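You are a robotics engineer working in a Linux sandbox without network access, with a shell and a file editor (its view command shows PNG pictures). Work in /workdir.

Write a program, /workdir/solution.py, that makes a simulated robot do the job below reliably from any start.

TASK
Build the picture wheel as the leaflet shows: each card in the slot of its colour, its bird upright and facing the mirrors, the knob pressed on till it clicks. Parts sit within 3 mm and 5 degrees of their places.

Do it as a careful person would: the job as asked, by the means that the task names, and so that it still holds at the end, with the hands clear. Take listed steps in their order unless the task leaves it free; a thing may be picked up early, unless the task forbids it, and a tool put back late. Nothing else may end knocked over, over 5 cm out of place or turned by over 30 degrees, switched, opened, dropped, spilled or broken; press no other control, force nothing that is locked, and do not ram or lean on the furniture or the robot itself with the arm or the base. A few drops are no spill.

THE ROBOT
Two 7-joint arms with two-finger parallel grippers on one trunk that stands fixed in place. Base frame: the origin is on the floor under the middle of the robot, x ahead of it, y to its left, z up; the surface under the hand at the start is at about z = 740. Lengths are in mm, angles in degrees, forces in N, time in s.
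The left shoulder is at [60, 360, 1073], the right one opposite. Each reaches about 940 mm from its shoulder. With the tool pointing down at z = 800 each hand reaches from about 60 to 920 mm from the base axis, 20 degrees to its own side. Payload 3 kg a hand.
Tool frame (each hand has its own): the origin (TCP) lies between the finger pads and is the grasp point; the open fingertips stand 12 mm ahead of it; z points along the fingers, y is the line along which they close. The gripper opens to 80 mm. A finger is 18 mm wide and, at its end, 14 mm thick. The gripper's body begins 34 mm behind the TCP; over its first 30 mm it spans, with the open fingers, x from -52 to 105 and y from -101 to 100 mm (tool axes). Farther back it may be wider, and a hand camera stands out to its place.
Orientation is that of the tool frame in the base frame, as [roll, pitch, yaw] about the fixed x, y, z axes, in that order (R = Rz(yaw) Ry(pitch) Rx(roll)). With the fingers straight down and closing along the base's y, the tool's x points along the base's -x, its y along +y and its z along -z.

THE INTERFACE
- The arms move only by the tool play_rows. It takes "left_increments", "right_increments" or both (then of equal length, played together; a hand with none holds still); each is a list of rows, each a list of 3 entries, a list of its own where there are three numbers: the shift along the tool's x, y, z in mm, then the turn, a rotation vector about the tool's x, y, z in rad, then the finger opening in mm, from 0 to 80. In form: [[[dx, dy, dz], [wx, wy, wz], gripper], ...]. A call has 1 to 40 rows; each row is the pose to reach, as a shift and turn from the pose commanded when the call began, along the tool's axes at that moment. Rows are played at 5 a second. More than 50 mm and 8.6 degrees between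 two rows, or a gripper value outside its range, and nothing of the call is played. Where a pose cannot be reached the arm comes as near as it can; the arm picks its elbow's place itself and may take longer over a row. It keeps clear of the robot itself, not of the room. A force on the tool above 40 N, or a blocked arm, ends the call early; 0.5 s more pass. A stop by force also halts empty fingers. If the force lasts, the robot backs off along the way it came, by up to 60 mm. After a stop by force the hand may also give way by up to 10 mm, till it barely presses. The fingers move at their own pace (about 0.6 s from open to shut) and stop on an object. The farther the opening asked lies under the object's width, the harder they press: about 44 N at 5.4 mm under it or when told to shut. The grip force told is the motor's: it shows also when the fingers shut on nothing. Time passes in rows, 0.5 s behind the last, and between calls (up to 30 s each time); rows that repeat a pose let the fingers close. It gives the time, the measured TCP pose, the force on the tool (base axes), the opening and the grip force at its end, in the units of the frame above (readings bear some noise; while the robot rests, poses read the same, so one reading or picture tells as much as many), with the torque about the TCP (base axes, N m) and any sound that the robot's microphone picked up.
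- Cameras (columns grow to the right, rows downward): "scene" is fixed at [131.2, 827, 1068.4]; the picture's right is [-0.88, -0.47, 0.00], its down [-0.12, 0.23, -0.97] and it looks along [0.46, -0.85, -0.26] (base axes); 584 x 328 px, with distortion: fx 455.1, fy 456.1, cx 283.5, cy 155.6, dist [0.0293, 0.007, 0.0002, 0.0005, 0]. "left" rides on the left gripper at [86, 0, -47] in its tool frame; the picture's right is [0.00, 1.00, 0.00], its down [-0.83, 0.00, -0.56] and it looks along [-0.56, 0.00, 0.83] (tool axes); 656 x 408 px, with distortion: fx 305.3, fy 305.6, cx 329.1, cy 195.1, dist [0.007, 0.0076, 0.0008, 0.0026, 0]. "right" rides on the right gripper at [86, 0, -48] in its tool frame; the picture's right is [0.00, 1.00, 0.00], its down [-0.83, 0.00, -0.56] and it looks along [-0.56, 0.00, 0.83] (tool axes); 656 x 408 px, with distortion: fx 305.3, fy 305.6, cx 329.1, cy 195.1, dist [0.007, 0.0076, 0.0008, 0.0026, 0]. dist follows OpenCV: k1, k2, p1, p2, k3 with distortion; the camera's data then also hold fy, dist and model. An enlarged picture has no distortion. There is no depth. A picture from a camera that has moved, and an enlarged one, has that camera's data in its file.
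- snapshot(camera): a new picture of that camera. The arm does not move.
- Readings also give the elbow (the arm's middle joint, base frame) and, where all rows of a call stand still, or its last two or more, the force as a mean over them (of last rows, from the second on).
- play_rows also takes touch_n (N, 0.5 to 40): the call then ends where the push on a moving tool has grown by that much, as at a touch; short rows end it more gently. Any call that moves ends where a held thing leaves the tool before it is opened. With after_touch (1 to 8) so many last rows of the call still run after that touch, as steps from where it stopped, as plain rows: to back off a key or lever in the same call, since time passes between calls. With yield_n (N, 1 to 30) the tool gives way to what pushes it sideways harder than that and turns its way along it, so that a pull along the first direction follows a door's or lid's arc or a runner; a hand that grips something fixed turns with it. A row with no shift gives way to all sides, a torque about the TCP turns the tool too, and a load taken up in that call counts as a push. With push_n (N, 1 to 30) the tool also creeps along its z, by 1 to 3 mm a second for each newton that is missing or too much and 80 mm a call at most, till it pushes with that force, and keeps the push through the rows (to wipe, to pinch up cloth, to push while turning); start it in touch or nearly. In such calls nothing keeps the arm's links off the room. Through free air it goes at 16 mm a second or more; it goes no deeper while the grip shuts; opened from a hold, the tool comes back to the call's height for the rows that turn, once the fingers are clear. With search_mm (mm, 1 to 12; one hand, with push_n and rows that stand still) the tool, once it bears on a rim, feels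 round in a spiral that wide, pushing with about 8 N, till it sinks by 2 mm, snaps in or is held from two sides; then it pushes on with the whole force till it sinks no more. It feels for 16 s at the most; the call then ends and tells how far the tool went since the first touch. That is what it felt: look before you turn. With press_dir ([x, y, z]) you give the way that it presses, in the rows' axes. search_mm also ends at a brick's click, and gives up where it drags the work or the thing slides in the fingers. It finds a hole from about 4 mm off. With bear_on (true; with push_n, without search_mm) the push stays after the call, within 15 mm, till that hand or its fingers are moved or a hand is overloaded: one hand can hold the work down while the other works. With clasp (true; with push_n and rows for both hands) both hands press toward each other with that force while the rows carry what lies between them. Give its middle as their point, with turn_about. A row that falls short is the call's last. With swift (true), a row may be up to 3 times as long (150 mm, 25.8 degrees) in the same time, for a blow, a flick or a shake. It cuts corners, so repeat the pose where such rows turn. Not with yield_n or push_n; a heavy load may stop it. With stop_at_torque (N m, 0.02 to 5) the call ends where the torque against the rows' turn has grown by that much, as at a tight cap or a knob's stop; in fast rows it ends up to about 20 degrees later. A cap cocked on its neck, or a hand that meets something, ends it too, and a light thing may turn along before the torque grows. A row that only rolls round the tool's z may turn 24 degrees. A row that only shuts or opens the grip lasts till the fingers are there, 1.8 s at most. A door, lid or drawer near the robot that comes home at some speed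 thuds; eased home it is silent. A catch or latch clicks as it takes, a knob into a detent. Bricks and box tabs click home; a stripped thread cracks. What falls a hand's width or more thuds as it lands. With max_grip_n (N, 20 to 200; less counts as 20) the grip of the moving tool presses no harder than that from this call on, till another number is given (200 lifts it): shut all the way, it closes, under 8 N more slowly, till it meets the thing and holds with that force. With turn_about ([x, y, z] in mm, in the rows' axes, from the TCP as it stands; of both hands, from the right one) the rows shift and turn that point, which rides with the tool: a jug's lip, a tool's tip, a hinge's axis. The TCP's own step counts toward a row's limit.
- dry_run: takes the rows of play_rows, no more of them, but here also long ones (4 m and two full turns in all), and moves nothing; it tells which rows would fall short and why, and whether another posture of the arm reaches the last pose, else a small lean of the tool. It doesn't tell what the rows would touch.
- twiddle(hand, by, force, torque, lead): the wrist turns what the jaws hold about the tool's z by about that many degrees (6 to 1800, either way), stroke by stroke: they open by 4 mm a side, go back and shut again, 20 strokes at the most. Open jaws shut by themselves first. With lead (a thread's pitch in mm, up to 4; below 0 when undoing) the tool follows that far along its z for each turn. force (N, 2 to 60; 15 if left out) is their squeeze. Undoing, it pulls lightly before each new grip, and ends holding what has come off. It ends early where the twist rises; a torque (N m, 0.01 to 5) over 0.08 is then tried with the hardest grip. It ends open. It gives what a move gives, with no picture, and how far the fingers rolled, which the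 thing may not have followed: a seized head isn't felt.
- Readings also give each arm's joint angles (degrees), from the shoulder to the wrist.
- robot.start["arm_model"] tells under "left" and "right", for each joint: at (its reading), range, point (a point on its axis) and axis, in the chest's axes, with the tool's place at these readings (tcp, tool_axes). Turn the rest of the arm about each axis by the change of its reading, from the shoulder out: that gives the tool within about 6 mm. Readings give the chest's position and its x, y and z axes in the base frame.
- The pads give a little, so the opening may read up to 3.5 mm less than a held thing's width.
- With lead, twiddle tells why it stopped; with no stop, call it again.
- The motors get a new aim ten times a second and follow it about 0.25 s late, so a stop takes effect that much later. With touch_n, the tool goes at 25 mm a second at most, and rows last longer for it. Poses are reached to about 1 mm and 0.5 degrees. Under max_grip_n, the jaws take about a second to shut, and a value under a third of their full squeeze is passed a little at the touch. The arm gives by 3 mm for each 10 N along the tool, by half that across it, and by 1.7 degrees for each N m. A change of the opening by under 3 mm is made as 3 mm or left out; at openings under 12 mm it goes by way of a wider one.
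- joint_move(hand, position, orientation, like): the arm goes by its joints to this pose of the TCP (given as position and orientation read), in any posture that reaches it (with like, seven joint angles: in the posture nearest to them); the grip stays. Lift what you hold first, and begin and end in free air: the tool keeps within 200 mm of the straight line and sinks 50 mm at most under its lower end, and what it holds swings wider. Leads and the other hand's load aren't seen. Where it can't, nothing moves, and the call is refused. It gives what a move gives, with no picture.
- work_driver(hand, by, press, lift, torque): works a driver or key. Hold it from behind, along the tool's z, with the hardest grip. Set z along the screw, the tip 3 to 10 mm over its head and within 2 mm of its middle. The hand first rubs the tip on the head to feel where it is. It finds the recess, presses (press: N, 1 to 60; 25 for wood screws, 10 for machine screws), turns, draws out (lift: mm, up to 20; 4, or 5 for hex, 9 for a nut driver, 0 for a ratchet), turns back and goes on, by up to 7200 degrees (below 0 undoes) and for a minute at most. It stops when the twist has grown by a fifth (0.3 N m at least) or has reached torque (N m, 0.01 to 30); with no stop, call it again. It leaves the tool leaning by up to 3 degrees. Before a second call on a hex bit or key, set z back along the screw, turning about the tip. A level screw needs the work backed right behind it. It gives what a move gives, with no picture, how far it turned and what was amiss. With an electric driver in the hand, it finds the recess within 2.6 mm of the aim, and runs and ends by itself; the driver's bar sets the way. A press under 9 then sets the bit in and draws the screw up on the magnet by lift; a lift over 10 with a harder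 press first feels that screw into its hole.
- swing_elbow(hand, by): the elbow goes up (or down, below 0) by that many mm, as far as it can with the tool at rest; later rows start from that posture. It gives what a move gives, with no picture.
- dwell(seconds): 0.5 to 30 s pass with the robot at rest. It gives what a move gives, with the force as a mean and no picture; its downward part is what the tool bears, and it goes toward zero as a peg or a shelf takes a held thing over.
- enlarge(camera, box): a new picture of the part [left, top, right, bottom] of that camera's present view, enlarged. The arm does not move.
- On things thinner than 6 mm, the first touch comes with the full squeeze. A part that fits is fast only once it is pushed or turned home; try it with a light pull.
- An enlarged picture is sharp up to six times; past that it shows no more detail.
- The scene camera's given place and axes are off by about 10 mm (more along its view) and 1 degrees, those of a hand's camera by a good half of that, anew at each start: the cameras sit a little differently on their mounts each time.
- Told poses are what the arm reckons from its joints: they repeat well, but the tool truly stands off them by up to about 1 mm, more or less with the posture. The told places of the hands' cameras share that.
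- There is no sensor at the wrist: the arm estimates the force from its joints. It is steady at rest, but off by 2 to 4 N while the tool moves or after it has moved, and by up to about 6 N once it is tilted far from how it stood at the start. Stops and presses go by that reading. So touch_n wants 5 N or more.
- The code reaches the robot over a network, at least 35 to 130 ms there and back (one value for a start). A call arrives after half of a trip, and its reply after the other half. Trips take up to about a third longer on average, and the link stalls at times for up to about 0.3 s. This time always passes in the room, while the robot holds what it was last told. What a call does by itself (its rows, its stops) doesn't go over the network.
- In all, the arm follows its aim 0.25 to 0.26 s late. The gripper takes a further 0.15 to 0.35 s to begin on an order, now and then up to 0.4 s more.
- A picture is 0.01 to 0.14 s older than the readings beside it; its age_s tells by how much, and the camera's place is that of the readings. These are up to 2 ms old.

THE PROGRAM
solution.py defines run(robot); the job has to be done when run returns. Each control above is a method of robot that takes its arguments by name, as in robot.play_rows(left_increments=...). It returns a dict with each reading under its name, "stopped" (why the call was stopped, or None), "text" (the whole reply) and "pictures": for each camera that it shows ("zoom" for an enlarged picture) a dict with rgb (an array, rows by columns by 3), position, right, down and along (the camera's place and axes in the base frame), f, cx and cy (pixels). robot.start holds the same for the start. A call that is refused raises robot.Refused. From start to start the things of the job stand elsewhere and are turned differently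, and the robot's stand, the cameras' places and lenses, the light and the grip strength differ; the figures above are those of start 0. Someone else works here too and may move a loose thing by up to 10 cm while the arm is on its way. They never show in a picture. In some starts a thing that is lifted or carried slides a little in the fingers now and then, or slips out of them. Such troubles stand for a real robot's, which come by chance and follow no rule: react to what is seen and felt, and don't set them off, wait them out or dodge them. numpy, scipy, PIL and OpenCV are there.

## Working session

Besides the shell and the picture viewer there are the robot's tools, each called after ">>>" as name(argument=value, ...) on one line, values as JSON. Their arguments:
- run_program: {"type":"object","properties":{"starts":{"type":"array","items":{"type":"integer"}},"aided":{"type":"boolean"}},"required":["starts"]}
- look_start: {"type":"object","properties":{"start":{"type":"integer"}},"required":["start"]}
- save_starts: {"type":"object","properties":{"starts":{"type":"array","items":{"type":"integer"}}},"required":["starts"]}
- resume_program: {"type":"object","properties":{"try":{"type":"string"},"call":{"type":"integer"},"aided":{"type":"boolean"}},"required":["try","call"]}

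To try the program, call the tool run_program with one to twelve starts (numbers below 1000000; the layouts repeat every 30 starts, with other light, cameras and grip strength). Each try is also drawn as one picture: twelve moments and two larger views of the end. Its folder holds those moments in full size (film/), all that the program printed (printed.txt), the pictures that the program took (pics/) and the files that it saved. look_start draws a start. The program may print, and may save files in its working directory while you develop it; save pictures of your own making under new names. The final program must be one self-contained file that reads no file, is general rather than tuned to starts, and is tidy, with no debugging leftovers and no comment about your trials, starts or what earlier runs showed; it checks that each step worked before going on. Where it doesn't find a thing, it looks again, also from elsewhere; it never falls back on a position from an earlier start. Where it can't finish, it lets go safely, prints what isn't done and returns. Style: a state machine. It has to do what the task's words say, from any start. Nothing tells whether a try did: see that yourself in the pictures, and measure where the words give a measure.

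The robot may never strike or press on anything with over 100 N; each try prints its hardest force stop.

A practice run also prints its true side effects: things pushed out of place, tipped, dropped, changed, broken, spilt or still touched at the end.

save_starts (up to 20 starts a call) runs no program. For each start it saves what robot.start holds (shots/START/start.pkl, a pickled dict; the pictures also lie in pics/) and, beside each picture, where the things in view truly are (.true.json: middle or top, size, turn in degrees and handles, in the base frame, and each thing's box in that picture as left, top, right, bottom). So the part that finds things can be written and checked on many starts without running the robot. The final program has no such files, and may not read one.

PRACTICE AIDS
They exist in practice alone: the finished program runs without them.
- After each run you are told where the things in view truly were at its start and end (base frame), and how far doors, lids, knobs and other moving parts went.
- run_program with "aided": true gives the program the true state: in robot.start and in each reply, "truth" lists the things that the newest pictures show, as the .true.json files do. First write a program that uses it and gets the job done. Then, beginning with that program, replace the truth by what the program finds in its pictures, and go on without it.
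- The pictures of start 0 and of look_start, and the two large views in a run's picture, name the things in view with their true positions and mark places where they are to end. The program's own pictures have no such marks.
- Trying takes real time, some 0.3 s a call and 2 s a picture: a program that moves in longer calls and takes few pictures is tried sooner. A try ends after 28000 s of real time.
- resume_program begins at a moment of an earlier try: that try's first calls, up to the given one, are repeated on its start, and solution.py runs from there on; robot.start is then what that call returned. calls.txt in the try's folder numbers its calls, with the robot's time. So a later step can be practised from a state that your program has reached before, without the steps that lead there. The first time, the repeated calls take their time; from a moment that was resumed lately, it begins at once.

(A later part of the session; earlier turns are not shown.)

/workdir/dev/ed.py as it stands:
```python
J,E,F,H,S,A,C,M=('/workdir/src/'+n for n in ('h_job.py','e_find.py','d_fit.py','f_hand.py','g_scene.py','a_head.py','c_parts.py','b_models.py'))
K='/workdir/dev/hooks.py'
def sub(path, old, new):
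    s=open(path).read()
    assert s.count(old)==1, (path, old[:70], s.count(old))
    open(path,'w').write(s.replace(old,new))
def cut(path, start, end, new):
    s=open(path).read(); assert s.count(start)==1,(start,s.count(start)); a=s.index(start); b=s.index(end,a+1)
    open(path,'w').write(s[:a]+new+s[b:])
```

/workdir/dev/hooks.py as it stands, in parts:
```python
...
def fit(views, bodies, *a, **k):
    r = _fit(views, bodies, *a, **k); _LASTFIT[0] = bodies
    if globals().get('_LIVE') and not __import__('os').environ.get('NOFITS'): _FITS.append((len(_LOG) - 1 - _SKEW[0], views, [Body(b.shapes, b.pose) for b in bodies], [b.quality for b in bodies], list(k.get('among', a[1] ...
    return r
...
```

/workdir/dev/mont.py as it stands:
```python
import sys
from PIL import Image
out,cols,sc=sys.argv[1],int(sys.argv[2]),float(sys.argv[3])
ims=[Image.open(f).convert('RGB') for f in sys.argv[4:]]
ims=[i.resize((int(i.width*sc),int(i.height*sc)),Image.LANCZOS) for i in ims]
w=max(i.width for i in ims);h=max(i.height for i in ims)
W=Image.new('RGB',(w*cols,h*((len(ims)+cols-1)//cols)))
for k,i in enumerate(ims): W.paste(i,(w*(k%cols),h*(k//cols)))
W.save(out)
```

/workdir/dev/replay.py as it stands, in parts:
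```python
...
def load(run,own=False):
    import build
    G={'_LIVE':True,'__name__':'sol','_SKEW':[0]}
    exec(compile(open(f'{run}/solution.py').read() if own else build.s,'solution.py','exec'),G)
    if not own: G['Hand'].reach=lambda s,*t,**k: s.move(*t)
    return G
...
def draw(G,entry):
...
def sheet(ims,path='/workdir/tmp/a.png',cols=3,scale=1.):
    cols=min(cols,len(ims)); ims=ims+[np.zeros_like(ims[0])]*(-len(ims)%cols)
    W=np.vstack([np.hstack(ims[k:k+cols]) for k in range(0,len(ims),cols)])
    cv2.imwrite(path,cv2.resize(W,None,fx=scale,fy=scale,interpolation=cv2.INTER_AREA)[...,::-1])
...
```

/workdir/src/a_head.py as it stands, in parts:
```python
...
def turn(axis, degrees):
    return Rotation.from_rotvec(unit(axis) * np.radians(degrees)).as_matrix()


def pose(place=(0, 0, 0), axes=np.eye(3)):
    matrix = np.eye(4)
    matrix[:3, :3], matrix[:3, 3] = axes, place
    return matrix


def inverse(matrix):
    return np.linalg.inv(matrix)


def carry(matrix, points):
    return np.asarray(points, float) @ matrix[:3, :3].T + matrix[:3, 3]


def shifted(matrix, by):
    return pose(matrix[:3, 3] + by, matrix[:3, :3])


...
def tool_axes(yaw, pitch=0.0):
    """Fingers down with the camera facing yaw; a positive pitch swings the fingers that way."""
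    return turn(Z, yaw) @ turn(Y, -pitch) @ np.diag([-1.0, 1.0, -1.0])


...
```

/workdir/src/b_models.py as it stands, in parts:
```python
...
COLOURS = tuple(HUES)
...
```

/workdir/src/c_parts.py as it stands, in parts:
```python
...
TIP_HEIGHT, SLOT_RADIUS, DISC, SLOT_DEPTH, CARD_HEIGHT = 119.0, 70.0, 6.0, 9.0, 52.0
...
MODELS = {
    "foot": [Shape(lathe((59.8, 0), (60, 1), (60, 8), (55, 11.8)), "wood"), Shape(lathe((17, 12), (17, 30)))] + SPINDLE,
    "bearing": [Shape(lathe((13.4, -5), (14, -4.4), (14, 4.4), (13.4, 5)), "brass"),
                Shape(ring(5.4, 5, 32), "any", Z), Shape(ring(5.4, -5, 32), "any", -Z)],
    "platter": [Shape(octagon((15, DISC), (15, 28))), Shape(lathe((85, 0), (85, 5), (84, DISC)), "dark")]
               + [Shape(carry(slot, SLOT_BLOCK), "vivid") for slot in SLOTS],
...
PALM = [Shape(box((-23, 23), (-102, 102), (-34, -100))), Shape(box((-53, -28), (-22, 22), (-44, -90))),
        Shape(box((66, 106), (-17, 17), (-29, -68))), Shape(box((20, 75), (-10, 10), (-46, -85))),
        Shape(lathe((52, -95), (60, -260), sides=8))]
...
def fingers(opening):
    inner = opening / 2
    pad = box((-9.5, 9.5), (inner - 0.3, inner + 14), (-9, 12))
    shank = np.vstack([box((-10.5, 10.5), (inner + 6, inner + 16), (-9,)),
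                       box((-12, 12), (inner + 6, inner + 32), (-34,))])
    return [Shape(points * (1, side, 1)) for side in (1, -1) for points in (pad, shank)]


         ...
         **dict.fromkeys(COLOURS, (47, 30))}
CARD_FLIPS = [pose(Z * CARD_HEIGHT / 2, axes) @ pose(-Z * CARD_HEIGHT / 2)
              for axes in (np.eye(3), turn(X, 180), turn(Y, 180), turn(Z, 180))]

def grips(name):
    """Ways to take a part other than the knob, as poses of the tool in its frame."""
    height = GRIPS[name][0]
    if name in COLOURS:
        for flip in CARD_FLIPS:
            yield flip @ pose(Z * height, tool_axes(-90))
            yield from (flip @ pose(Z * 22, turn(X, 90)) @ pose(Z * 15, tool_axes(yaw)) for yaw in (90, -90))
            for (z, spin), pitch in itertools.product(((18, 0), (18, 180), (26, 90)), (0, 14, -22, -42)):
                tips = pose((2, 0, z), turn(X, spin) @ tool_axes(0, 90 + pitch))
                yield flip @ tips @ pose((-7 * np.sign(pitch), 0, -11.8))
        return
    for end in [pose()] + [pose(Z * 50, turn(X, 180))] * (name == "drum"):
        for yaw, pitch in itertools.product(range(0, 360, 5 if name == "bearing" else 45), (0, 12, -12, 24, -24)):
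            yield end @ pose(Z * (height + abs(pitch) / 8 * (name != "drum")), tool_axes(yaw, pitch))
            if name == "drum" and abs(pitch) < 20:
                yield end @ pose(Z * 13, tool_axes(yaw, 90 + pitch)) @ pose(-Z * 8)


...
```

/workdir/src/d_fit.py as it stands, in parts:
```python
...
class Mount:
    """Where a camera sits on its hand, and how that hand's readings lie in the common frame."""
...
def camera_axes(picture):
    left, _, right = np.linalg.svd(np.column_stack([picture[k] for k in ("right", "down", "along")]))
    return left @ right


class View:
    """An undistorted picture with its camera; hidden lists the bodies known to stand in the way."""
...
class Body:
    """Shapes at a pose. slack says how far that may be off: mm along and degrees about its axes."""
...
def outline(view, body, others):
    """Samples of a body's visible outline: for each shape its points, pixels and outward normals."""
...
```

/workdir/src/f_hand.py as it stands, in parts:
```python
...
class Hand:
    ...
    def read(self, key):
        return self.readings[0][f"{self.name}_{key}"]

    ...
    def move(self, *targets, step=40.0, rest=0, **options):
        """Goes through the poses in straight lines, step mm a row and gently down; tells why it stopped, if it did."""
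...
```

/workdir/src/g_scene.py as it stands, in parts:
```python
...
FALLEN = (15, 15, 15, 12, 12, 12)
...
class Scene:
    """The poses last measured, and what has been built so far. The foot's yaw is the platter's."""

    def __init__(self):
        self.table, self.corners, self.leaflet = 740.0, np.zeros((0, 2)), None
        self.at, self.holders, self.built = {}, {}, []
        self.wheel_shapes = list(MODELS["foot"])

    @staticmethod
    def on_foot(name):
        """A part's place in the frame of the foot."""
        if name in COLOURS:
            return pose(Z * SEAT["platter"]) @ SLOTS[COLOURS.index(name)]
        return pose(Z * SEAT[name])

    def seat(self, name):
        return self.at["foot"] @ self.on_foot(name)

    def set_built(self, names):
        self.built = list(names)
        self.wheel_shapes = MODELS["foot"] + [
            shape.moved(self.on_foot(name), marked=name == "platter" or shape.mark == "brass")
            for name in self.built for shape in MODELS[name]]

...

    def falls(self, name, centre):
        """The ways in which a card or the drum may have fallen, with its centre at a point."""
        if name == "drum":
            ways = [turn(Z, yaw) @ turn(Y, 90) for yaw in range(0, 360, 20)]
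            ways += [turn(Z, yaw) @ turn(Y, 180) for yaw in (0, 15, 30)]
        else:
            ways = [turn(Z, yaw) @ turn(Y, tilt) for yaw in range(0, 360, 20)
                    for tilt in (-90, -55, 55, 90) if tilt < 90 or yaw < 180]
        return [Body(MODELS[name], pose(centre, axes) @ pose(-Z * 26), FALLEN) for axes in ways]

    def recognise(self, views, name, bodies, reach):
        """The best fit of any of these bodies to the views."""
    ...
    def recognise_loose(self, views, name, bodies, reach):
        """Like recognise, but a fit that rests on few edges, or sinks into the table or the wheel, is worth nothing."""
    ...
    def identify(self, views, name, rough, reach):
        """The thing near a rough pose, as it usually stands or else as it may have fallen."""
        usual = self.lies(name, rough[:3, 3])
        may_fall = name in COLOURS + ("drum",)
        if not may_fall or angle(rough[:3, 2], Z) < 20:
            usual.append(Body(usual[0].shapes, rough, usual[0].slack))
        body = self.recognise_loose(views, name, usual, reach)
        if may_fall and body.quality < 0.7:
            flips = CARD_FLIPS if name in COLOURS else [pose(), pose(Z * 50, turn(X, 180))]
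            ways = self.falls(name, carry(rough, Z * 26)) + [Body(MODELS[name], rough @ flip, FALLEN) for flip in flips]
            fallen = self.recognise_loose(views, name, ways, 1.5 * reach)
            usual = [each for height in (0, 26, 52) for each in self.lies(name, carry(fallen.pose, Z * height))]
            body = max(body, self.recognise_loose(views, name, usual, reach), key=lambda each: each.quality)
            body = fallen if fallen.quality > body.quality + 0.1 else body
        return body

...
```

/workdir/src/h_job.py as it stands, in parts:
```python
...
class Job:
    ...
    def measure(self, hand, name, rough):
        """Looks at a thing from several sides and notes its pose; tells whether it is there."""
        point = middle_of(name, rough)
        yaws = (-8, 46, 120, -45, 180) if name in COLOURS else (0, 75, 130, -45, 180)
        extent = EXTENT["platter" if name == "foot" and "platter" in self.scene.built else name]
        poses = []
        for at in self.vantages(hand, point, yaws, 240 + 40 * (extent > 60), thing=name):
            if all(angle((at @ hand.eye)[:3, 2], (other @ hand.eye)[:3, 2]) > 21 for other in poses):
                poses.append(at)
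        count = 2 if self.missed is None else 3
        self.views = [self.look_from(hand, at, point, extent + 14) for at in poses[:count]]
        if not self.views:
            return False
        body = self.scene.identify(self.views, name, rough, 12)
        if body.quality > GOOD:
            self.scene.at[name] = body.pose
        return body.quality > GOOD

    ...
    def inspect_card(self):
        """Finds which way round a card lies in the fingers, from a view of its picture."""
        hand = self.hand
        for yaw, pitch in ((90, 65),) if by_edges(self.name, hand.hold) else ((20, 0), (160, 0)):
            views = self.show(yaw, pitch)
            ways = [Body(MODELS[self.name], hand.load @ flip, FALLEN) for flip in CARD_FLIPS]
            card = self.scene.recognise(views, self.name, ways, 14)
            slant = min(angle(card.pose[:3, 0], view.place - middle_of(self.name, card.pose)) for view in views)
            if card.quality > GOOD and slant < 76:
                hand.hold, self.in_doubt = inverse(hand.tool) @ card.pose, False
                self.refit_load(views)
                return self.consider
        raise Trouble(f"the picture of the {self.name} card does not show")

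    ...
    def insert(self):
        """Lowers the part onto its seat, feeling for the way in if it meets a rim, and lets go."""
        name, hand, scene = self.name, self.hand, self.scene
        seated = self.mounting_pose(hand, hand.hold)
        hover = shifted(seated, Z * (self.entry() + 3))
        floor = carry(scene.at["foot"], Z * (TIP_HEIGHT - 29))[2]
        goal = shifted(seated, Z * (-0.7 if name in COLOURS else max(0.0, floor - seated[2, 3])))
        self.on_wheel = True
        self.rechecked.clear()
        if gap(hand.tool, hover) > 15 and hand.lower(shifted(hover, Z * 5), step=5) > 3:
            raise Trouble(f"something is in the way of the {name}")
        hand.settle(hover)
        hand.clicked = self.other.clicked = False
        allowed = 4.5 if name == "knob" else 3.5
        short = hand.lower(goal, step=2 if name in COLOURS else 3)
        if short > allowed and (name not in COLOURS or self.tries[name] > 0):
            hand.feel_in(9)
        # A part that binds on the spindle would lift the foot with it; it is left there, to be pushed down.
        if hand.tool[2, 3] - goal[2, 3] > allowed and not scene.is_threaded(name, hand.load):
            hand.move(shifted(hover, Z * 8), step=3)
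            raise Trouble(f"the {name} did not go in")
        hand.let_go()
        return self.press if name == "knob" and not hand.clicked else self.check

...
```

```bash
cd /workdir; cp solution.py tmp/final_043.py; ls runs/043_start215 runs/043_start215/film; ls runs/043_start215/pics | wc -l; sed -n 235,310p runs/043_start215/calls.txt | cut -c1-150
```

```text
runs/043_start215:
calls.txt
film
film.png
pics
printed.txt
solution.py

runs/043_start215/film:
00_0s.png
01_27s.png
02_66s.png
03_92s.png
04_120s.png
05_151s.png
06_212s.png
07_263s.png
08_328s.png
09_413s.png
10_603s.png
11_691s.png
194
235 369.5 s play_rows
236 369.6 s enlarge
237 370.4 s play_rows
238 372.8 s play_rows
239 374.6 s play_rows
240 376.0 s play_rows
241 378.6 s play_rows
242 378.8 s enlarge
243 378.9 s enlarge
244 383.5 s play_rows
245 383.6 s enlarge
246 391.1 s play_rows
247 391.2 s enlarge
248 392.6 s play_rows
249 393.4 s play_rows
250 395.8 s play_rows
251 397.8 s play_rows
252 399.2 s play_rows
253 400.4 s play_rows
254 401.7 s play_rows
255 406.2 s play_rows
256 413.0 s play_rows
257 415.6 s play_rows
258 415.7 s enlarge
259 420.3 s play_rows
260 420.4 s enlarge
261 424.8 s play_rows
262 425.7 s play_rows
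263 426.5 s play_rows
264 427.3 s play_rows
265 428.1 s play_rows
266 429.9 s play_rows
267 431.3 s play_rows
268 448.2 s play_rows
269 449.9 s play_rows
270 451.5 s play_rows
271 451.6 s enlarge
272 451.7 s enlarge
273 456.1 s play_rows
274 456.9 s play_rows
275 457.7 s play_rows
276 458.5 s play_rows
277 459.3 s play_rows
278 461.1 s play_rows
279 462.4 s play_rows
280 479.4 s play_rows
281 481.0 s play_rows
282 482.7 s play_rows
283 482.8 s enlarge
284 482.9 s enlarge
285 487.1 s play_rows
286 487.9 s play_rows
287 488.7 s play_rows
288 490.6 s play_rows
289 492.0 s play_rows
290 509.2 s play_rows
291 510.8 s play_rows
292 512.4 s play_rows
293 512.5 s enlarge
294 512.6 s enlarge
295 517.0 s play_rows
296 517.8 s play_rows
297 518.6 s play_rows
298 519.4 s play_rows
299 520.2 s play_rows
300 522.0 s play_rows
301 523.3 s play_rows
302 540.5 s play_rows
303 542.1 s play_rows
304 543.8 s play_rows
305 543.9 s enlarge
306 544.0 s enlarge
307 548.5 s play_rows
308 549.3 s play_rows
309 550.0 s play_rows
310 550.8 s play_rows
```

View /workdir/runs/043_start215/film.png

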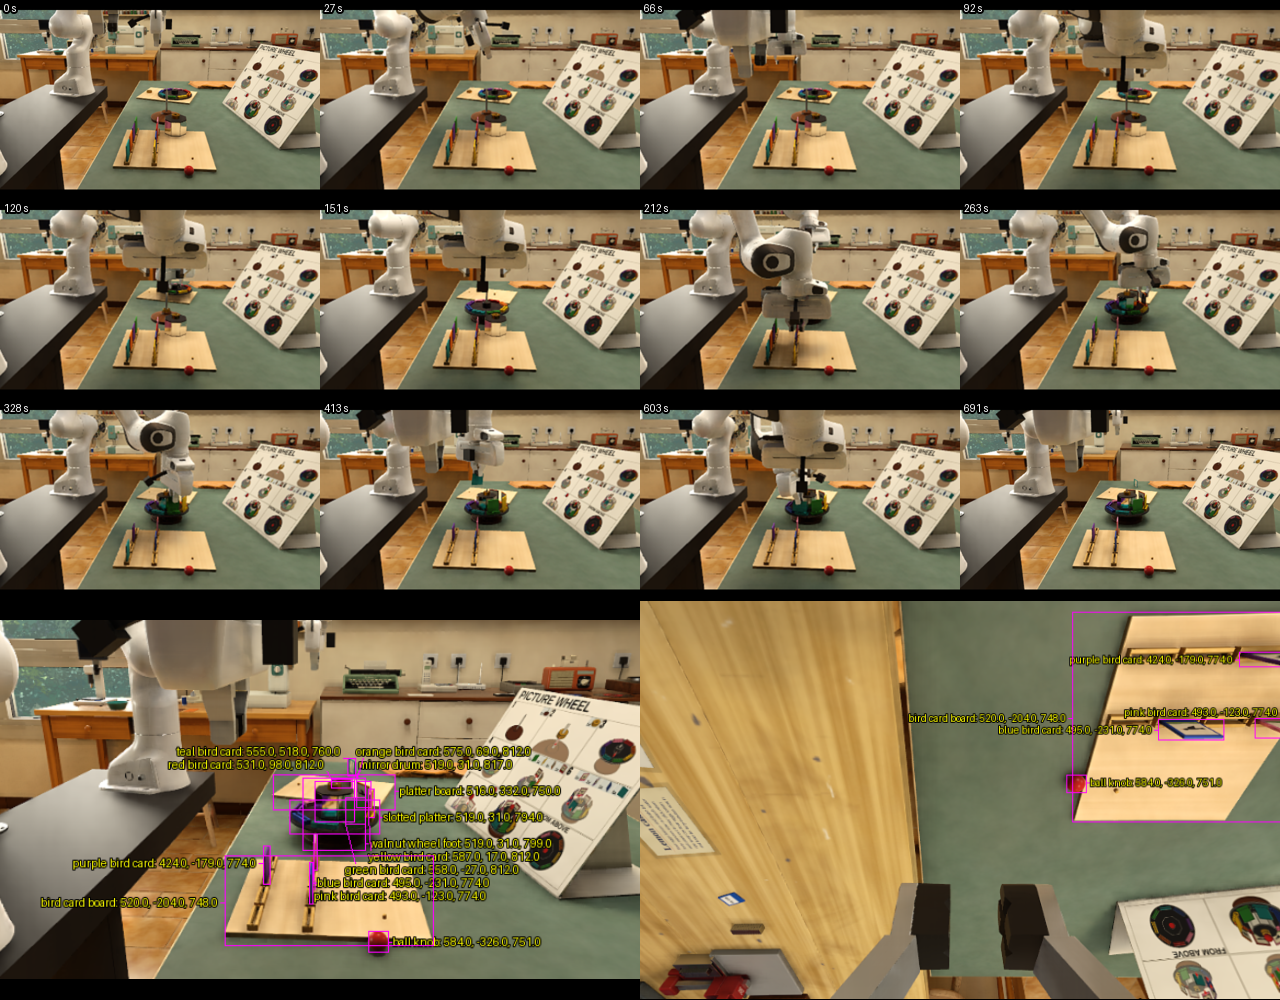

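```bash
cd /workdir && python - <<'E'
import glob,os,cv2,numpy as np
run='runs/043_start215'
calls=[int(l.split()[0]) for l in open(run+'/calls.txt') if 'enlarge' in l]
fs=sorted(glob.glob(run+'/pics/*_zoom.png'),key=lambda f:int(os.path.basename(f).split('_')[0])); print(len(calls),len(fs), [c for c in calls if 205<c<275])
ims=[]
for c in (236,242,243,245,247,258,260,271,272):
    im=cv2.imread(fs[calls.index(c)]); cv2.putText(im,str(c),(5,25),0,.8,(0,255,255),2); ims.append(cv2.resize(im,(520,324)))
cv2.imwrite('tmp/a.png',np.vstack([np.hstack(ims[k:k+3]) for k in (0,3,6)]))
E
sed -n 205,236p runs/043_start215/calls.txt | tr '\n' ';'
```

```text
94 94 [214, 215, 217, 221, 223, 232, 234, 236, 242, 243, 245, 247, 258, 260, 271, 272]
205 324.9 s play_rows;206 325.7 s play_rows;207 326.5 s play_rows;208 327.3 s play_rows;209 328.1 s play_rows;210 330.1 s play_rows;211 331.5 s play_rows;212 332.7 s play_rows;213 335.3 s play_rows;214 335.4 s enlarge;215 335.5 s enlarge;216 338.4 s play_rows;217 338.5 s enlarge;218 339.6 s play_rows;219 341.9 s joint_move;220 344.5 s play_rows;221 344.6 s enlarge;222 347.7 s play_rows;223 347.8 s enlarge;224 348.6 s play_rows;225 351.0 s play_rows;226 352.8 s play_rows;227 354.2 s play_rows;228 356.5 s play_rows;229 357.9 s play_rows;230 359.1 s play_rows;231 361.7 s play_rows;232 361.8 s enlarge;233 364.4 s play_rows;234 364.5 s enlarge;235 369.5 s play_rows;236 369.6 s enlarge;
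```

View /workdir/tmp/a.png

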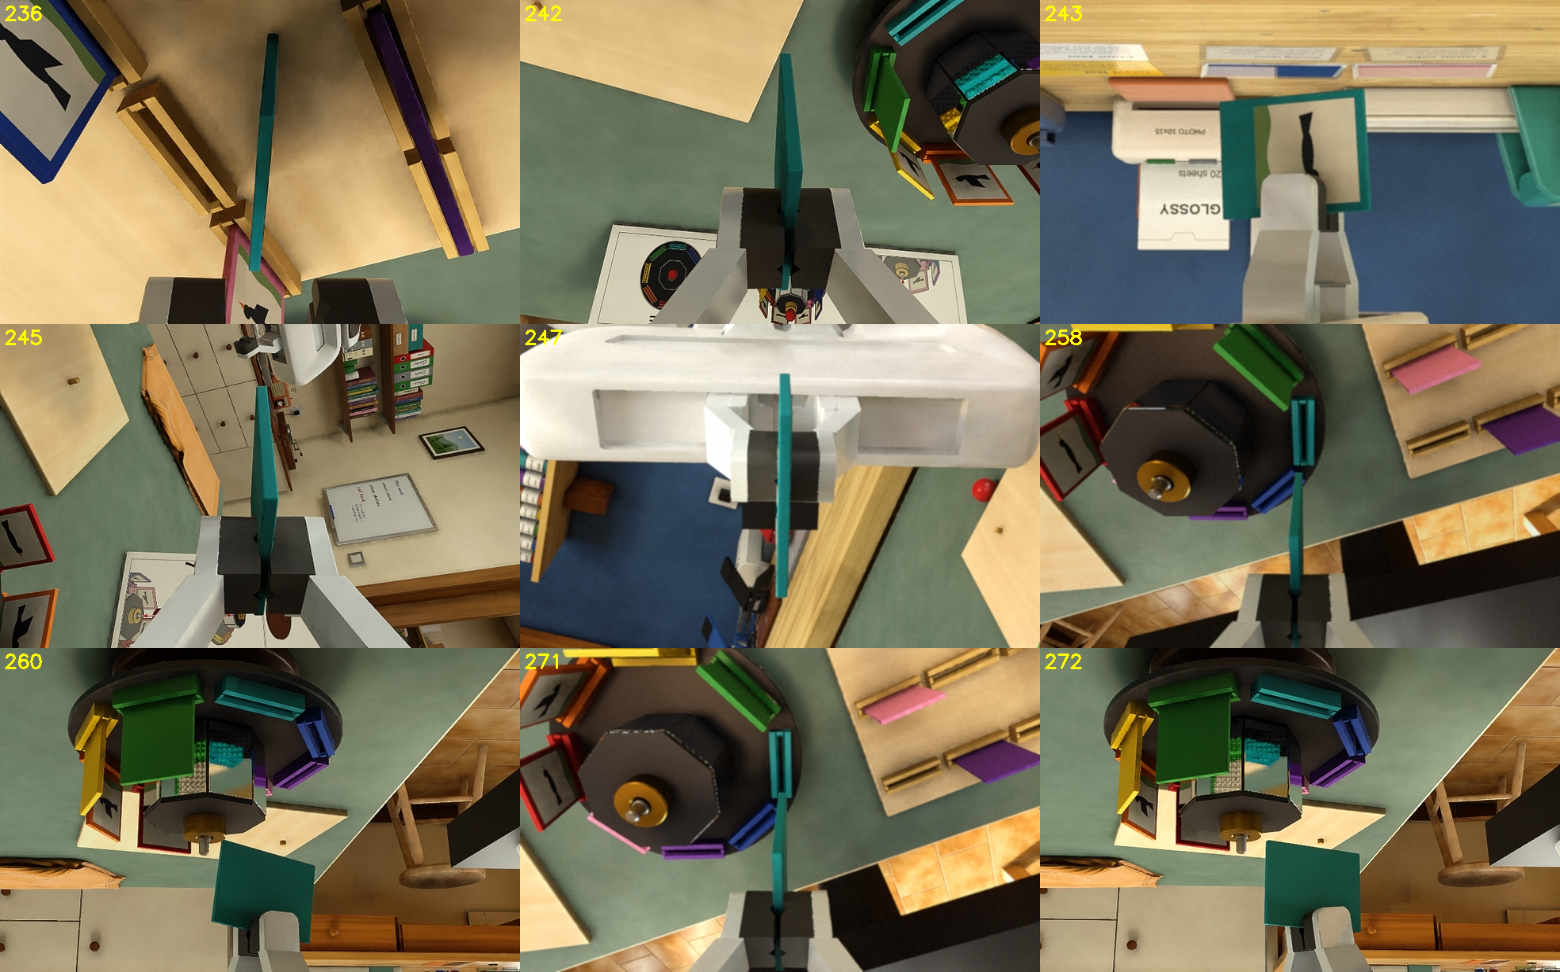

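```bash
cd /workdir && cat > solution.py <<'E'
import numpy as np
def run(robot):
    s=robot.start
    for k in ('left_position','left_orientation','left_wrist_force','left_grip_width','left_joint angles','stopped'): print(k,s.get(k))
    r=robot.enlarge(camera='right',box=[200,80,460,242])
    r2=robot.enlarge(camera='left',box=[150,60,510,284])
    for t in r['truth']:
        if any(w in t['name'] for w in ('teal','platter','foot','green')): print({k:t[k] for k in ('name','centre','yaw','tilt')})
E
```

```text
(no output)
```

>>> resume_program(try="043_start215", call=279, aided=true)

```text
start 215: the program ran to its end; ended at 463 s after 2 calls; force stops 0; side effects: prax teal is still touched; picture: runs/044_start215/film.png
truly, at the start (base frame, mm): walnut wheel foot middle [518.0, 30.0, 799.0], turned -124.0 degrees; brass bearing middle [419.0, 358.0, 753.0], turned -105.0 degrees; slotted platter middle [549.0, 323.0, 762.0], turned -60.0 degrees; mirror drum middle [551.0, -103.0, 779.0], turned 1.0 degrees; red bird card middle [495.0, -177.0, 774.0], turned -89.0 degrees; orange bird card middle [426.0, -233.0, 774.0], turned -89.0 degrees; yellow bird card middle [497.0, -285.0, 774.0], turned -89.0 degrees; green bird card middle [424.0, -125.0, 774.0], turned -89.0 degrees; teal bird card middle [427.0, -287.0, 774.0], turned -89.0 degrees; blue bird card middle [496.0, -231.0, 774.0], turned -89.0 degrees; purple bird card middle [425.0, -179.0, 774.0], turned -89.0 degrees; pink bird card middle [494.0, -123.0, 774.0], turned -89.0 degrees; ball knob middle [584.0, -326.0, 751.0], turned 90.0 degrees; platter board middle [516.0, 332.0, 750.0], turned -105.0 degrees; bird card board middle [520.0, -204.0, 748.0],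 turned -89.0 degrees
truly, at the end (base frame, mm): walnut wheel foot middle [518.0, 30.0, 799.0], turned -124.0 degrees; brass bearing middle [518.0, 30.0, 775.0], turned -57.0 degrees; slotted platter middle [518.0, 30.0, 794.0], turned -23.0 degrees; mirror drum middle [518.0, 30.0, 817.0], turned -158.0 degrees; red bird card middle [543.0, 92.0, 814.0], turned -23.0 degrees; orange bird card middle [581.0, 55.0, 814.0], turned -68.0 degrees; yellow bird card middle [582.0, 2.0, 813.0], turned -113.0 degrees; green bird card middle [544.0, -35.0, 811.0], turned -158.0 degrees; teal bird card middle [485.0, -31.0, 814.0], turned -93.0 degrees; blue bird card middle [495.0, -231.0, 774.0], turned -89.0 degrees; purple bird card middle [424.0, -179.0, 774.0], turned -89.0 degrees; pink bird card middle [493.0, -123.0, 774.0], turned -89.0 degrees; ball knob middle [584.0, -326.0, 751.0], turned 90.0 degrees; bird card board middle [520.0, -204.0, 748.0], turned -89.0 degrees; platter board middle [516.0, 332.0, 750.0], turned -105.0 degrees; picture wheel leaflet middle [901.0, 42.0, 873.0], turned -78.0 degrees
left_position [483.5, -28.4, 837.4]
left_orientation [178.5, -9.6, -23.2]
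left_wrist_force [-0.6, -0.8, 1.3]
left_grip_width 2.0
left_joint angles [13.8, 27.0, 26.2, 126.9, -34.1, 22.3, -135.7]
stopped stopped in row 4 (left hand): the force on the tool changed by as much as was asked; the commanded pose now lies on the row's line, as far along as the tool got
{'name': 'walnut wheel foot', 'centre': [518.0, 30.0, 799.0], 'yaw': -124.0, 'tilt': 0}
{'name': 'slotted platter', 'centre': [518.0, 30.0, 794.0], 'yaw': -23.0, 'tilt': 1}
{'name': 'green bird card', 'centre': [544.0, -35.0, 811.0], 'yaw': -158.0, 'tilt': 2}
{'name': 'teal bird card', 'centre': [485.0, -31.0, 814.0], 'yaw': -93.0, 'tilt': 91}
{'name': 'platter board', 'centre': [516.0, 332.0, 750.0], 'yaw': -105.0, 'tilt': 0}
```

```bash
cd /workdir && cp tmp/final_043.py solution.py; ls runs/044_start215/pics; python dev/mont.py tmp/a.png 2 1 runs/044_start215/pics/*zoom.png
```

```text
322_zoom.json
322_zoom.png
323_zoom.json
323_zoom.png
```

View /workdir/tmp/a.png

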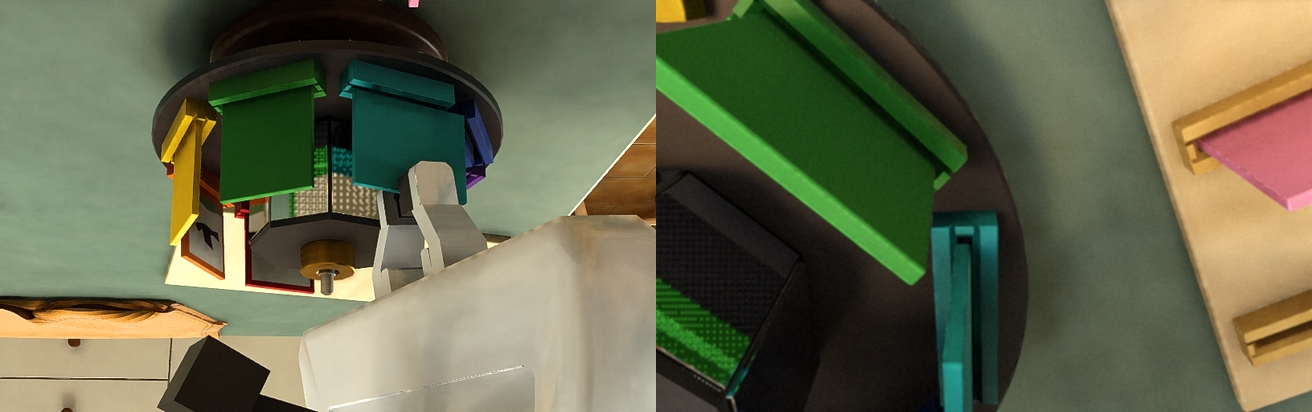

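```bash
cd /workdir && cp -r src src_bak7 && cat > tmp/e24.py <<'E'
import sys; sys.path.insert(0,'/workdir/dev')
from ed import *
cut(C,'CARD_FLIPS = [','\n\n\ndef grips','''# The eight ways in which a card may lie in one place; the first four have the same outline.
CARD_WAYS = [pose(Z * CARD_HEIGHT / 2, turn(Z, face) @ turn(X, spin)) @ pose(-Z * CARD_HEIGHT / 2)
             for spin in (0, 180, 90, 270) for face in (0, 180)]''')
sub(C,'for flip in CARD_FLIPS:','for flip in CARD_WAYS[:4]:')
sub(S,'''            flips = CARD_FLIPS if name in COLOURS else [pose(), pose(Z * 50, turn(X, 180))]
            ways = self.falls(name, carry(rough, Z * 26)) + [Body(MODELS[name], rough @ flip, FALLEN) for flip in flips]
            fallen = self.recognise_loose(views, name, ways, 1.5 * reach)
''','''            ways = self.falls(name, carry(rough, Z * 26)) + self.turned(name, rough)
            fallen = self.recognise_loose(views, name, ways, 1.5 * reach)
            fallen = self.recognise_loose(views, name, self.turned(name, fallen.pose), reach)
''')
sub(S,'''    def falls(self, name, centre):''','''    @staticmethod
    def turned(name, at):
        """The ways round in which a card or the drum may lie at about this pose."""
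        ways = CARD_WAYS if name in COLOURS else [pose(), pose(Z * 50, turn(X, 180))]
        return [Body(MODELS[name], at @ way, FALLEN) for way in ways]

    def falls(self, name, centre):''')
sub(S,'''                    for tilt in (-90, -55, 55, 90) if tilt < 90 or yaw < 180]
''','''                    for tilt in (-90, -55, 55, 90) if tilt < 90 or yaw < 180]
            ways += [turn(Z, yaw) @ turn(X, 90) for yaw in range(0, 360, 20)]
''')
sub(J,'''            ways = [Body(MODELS[self.name], hand.load @ flip, FALLEN) for flip in CARD_FLIPS]
            card = self.scene.recognise(views, self.name, ways, 14)
''','''            card = self.scene.recognise(views, self.name, self.scene.turned(self.name, hand.load), 14)
''')
sub(J,'''            hand.move(shifted(hover, Z * 8), step=3)
''','''            hand.move(shifted(hover, Z * 8), step=3)
            self.in_doubt = self.tries[name] > 0
''')
E
python tmp/e24.py; cat > tmp/t215.py <<'E'
import sys,glob,os,json,cv2,numpy as np
sys.path.insert(0,'/workdir/dev'); A=sys.argv[1:]; sys.argv=sys.argv[:1]
import replay as rp
run='/workdir/runs/043_start215'
G=rp.load(None) if not A else None
if A:
    G={'_LIVE':True,'__name__':'sol','_SKEW':[0]}
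    exec(open(run+'/solution.py').read()+open('/workdir/dev/hooks.py').read(),G)
globals().update({k:v for k,v in G.items() if not k.startswith('__')})
calls=[int(l.split()[0]) for l in open(run+'/calls.txt') if 'enlarge' in l]
fs=sorted(glob.glob(run+'/pics/*_zoom.png'),key=lambda f:int(os.path.basename(f).split('_')[0]))
def pic(f):
    d=json.load(open(f[:-3]+'json')); d['rgb']=cv2.imread(f)[...,::-1].copy(); return d
LENS=np.array([[0,1,0],[-.829,0,-.559],[-.559,0,.829]]).T; EYE=np.array([86,0,-47.5])
def tool(p):
    R=camera_axes(p)@LENS.T; return pose(np.array(p['position'])-R@EYE,R)
M={}
for h in 'lr':
    p=pic(fs[0]); M[h]=Mount(p,tool(p)[:3,3])
def V(c,h,w=80,hid=()):
    p=pic(fs[calls.index(c)]); return View(p,tool(p)[:3,3],M[h],[Body(fingers(w),tool(p)),*hid])
for h,cs in (('r',calls[2:8]),('l',calls[8:14])):
    foot=Body(MODELS['foot'],pose((518,30,740)),(.3,.3,.3,.1,.1,0)); vs=[V(c,h) for c in cs]
    for r in (30,4,1.5): fit(vs,[foot],r,[],loose=.3,calibrate=M[h])
    print(h,cs,round(foot.quality,2))
s=Scene(); s.at['foot']=pose((518,30,740)); s.set_built(['bearing','platter','drum'])
ims=[]
def tell(tag,b):
    print(tag,'q %.2f'%b.quality,b.support,carry(b.pose,Z*26).round(1),'z',(10*b.pose[:3,2]).round(1),'x',(10*b.pose[:3,0]).round(1)); fit(vs,[Body(b.shapes,b.pose)],1,rounds=1); ims.extend(rp.draw(G,G['_FITS'][-1]))
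vs=[V(232,'r',17),V(234,'r',17)]
b=s.identify(vs,'teal',pose((427,-287,748),turn(Z,180)),12); tell('identify',b)
b=s.identify(vs,'teal',pose((440,-250,748)),12); tell('identify2',b)
p=pic(fs[calls.index(242)]); T=tool(p)
vs=[V(242,'r',2),V(243,'l',80,[Body(fingers(2)+PALM,T)])]
load=T@inverse(pose(Z*5,turn(X,180)@tool_axes(-90)))
ways=s.turned('teal',load) if not A else [Body(MODELS['teal'],load@f,FALLEN) for f in CARD_FLIPS]
b=s.recognise(vs,'teal',ways,14); tell('inspect',b); print('hold z',(inverse(T)@b.pose)[:3,2].round(2))
rp.sheet(ims,cols=4,scale=.6)
E
python tmp/t215.py old; python tmp/t215.py
```

```text
Traceback (most recent call last):
  File "/workdir/tmp/t215.py", line 10, in <module>
    calls=[int(l.split()[0]) for l in open(run+'/calls.txt') if 'enlarge' in l]
                                           ~~~^~~~~~~~~~~~~
TypeError: unsupported operand type(s) for +: 'function' and 'str'
Traceback (most recent call last):
  File "/workdir/tmp/t215.py", line 10, in <module>
    calls=[int(l.split()[0]) for l in open(run+'/calls.txt') if 'enlarge' in l]
                                           ~~~^~~~~~~~~~~~~
TypeError: unsupported operand type(s) for +: 'function' and 'str'
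```

View /workdir/tmp/a.png

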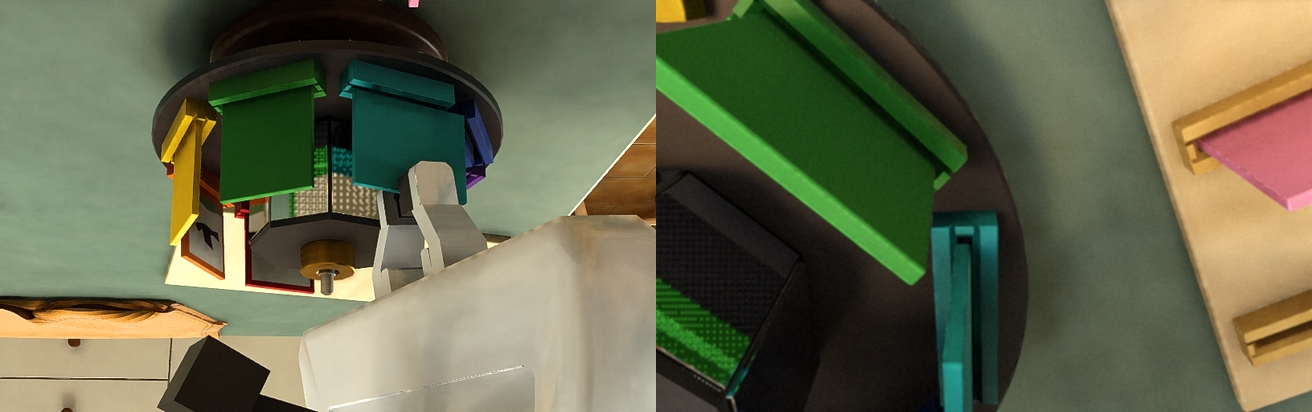

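```bash
cd /workdir && cat tmp/t215.py && cat tmp/e24.py && ls
```

```text
import sys,glob,os,json,cv2,numpy as np
sys.path.insert(0,'/workdir/dev'); A=sys.argv[1:]; sys.argv=sys.argv[:1]
import replay as rp
run='/workdir/runs/043_start215'
G=rp.load(None) if not A else None
if A:
    G={'_LIVE':True,'__name__':'sol','_SKEW':[0]}
    exec(open(run+'/solution.py').read()+open('/workdir/dev/hooks.py').read(),G)
globals().update({k:v for k,v in G.items() if not k.startswith('__')})
calls=[int(l.split()[0]) for l in open(run+'/calls.txt') if 'enlarge' in l]
fs=sorted(glob.glob(run+'/pics/*_zoom.png'),key=lambda f:int(os.path.basename(f).split('_')[0]))
def pic(f):
    d=json.load(open(f[:-3]+'json')); d['rgb']=cv2.imread(f)[...,::-1].copy(); return d
LENS=np.array([[0,1,0],[-.829,0,-.559],[-.559,0,.829]]).T; EYE=np.array([86,0,-47.5])
def tool(p):
    R=camera_axes(p)@LENS.T; return pose(np.array(p['position'])-R@EYE,R)
M={}
for h in 'lr':
    p=pic(fs[0]); M[h]=Mount(p,tool(p)[:3,3])
def V(c,h,w=80,hid=()):
    p=pic(fs[calls.index(c)]); return View(p,tool(p)[:3,3],M[h],[Body(fingers(w),tool(p)),*hid])
for h,cs in (('r',calls[2:8]),('l',calls[8:14])):
    foot=Body(MODELS['foot'],pose((518,30,740)),(.3,.3,.3,.1,.1,0)); vs=[V(c,h) for c in cs]
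    for r in (30,4,1.5): fit(vs,[foot],r,[],loose=.3,calibrate=M[h])
    print(h,cs,round(foot.quality,2))
s=Scene(); s.at['foot']=pose((518,30,740)); s.set_built(['bearing','platter','drum'])
ims=[]
def tell(tag,b):
    print(tag,'q %.2f'%b.quality,b.support,carry(b.pose,Z*26).round(1),'z',(10*b.pose[:3,2]).round(1),'x',(10*b.pose[:3,0]).round(1)); fit(vs,[Body(b.shapes,b.pose)],1,rounds=1); ims.extend(rp.draw(G,G['_FITS'][-1]))
vs=[V(232,'r',17),V(234,'r',17)]
b=s.identify(vs,'teal',pose((427,-287,748),turn(Z,180)),12); tell('identify',b)
b=s.identify(vs,'teal',pose((440,-250,748)),12); tell('identify2',b)
p=pic(fs[calls.index(242)]); T=tool(p)
vs=[V(242,'r',2),V(243,'l',80,[Body(fingers(2)+PALM,T)])]
load=T@inverse(pose(Z*5,turn(X,180)@tool_axes(-90)))
ways=s.turned('teal',load) if not A else [Body(MODELS['teal'],load@f,FALLEN) for f in CARD_FLIPS]
b=s.recognise(vs,'teal',ways,14); tell('inspect',b); print('hold z',(inverse(T)@b.pose)[:3,2].round(2))
rp.sheet(ims,cols=4,scale=.6)
import sys; sys.path.insert(0,'/workdir/dev')
from ed import *
cut(C,'CARD_FLIPS = [','\n\n\ndef grips','''# The eight ways in which a card may lie in one place; the first four have the same outline.
CARD_WAYS = [pose(Z * CARD_HEIGHT / 2, turn(Z, face) @ turn(X, spin)) @ pose(-Z * CARD_HEIGHT / 2)
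             for spin in (0, 180, 90, 270) for face in (0, 180)]''')
sub(C,'for flip in CARD_FLIPS:','for flip in CARD_WAYS[:4]:')
sub(S,'''            flips = CARD_FLIPS if name in COLOURS else [pose(), pose(Z * 50, turn(X, 180))]
            ways = self.falls(name, carry(rough, Z * 26)) + [Body(MODELS[name], rough @ flip, FALLEN) for flip in flips]
            fallen = self.recognise_loose(views, name, ways, 1.5 * reach)
''','''            ways = self.falls(name, carry(rough, Z * 26)) + self.turned(name, rough)
            fallen = self.recognise_loose(views, name, ways, 1.5 * reach)
            fallen = self.recognise_loose(views, name, self.turned(name, fallen.pose), reach)
''')
sub(S,'''    def falls(self, name, centre):''','''    @staticmethod
    def turned(name, at):
        """The ways round in which a card or the drum may lie at about this pose."""
        ways = CARD_WAYS if name in COLOURS else [pose(), pose(Z * 50, turn(X, 180))]
        return [Body(MODELS[name], at @ way, FALLEN) for way in ways]

    def falls(self, name, centre):''')
sub(S,'''                    for tilt in (-90, -55, 55, 90) if tilt < 90 or yaw < 180]
''','''                    for tilt in (-90, -55, 55, 90) if tilt < 90 or yaw < 180]
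            ways += [turn(Z, yaw) @ turn(X, 90) for yaw in range(0, 360, 20)]
''')
sub(J,'''            ways = [Body(MODELS[self.name], hand.load @ flip, FALLEN) for flip in CARD_FLIPS]
            card = self.scene.recognise(views, self.name, ways, 14)
''','''            card = self.scene.recognise(views, self.name, self.scene.turned(self.name, hand.load), 14)
''')
sub(J,'''            hand.move(shifted(hover, Z * 8), step=3)
''','''            hand.move(shifted(hover, Z * 8), step=3)
            self.in_doubt = self.tries[name] > 0
''')
dev
pics
runs
shots
solution.py
src
src_bak1
src_bak2
src_bak3
src_bak4
src_bak5
src_bak6
src_bak7
start0
tmp
```

```bash
cd /workdir && sed -i "s#^run='/workdir#RUN='/workdir#; s#open(run+#open(RUN+#g; s#glob(run+#glob(RUN+#" tmp/t215.py && python tmp/t215.py old 2>&1 | tail -20; python tmp/t215.py 2>&1 | tail -20
```

```text
r [7, 9, 11, 13, 15, 17] 0.93
l [21, 23, 25, 27, 29, 31] 0.94
identify q 0.00 0 [ 427. -287.  774.] z [ 0.  0. 10.] x [-9.9  1.4  0. ]
identify2 q 0.00 0 [ 440. -250.  774.] z [ 0.  0. 10.] x [-9.9  1.4  0. ]
inspect q 0.59 162 [ 518.4 -117.6  924.7] z [ -0.5  -0.2 -10. ] x [-3.2  9.5 -0. ]
hold z [ 0.1 -0.   1. ]
r [7, 9, 11, 13, 15, 17] 0.93
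l [21, 23, 25, 27, 29, 31] 0.94
identify q 0.00 0 [ 427. -287.  774.] z [ 0.  0. 10.] x [-9.9  1.4  0. ]
identify2 q 0.00 0 [ 440. -250.  774.] z [ 0.  0. 10.] x [-9.9  1.4  0. ]
inspect q 0.97 259 [ 515.7 -118.7  919.2] z [ 9.4  3.4 -0.5] x [-3.5  9.4 -0. ]
hold z [-1.   0.   0.1]
```

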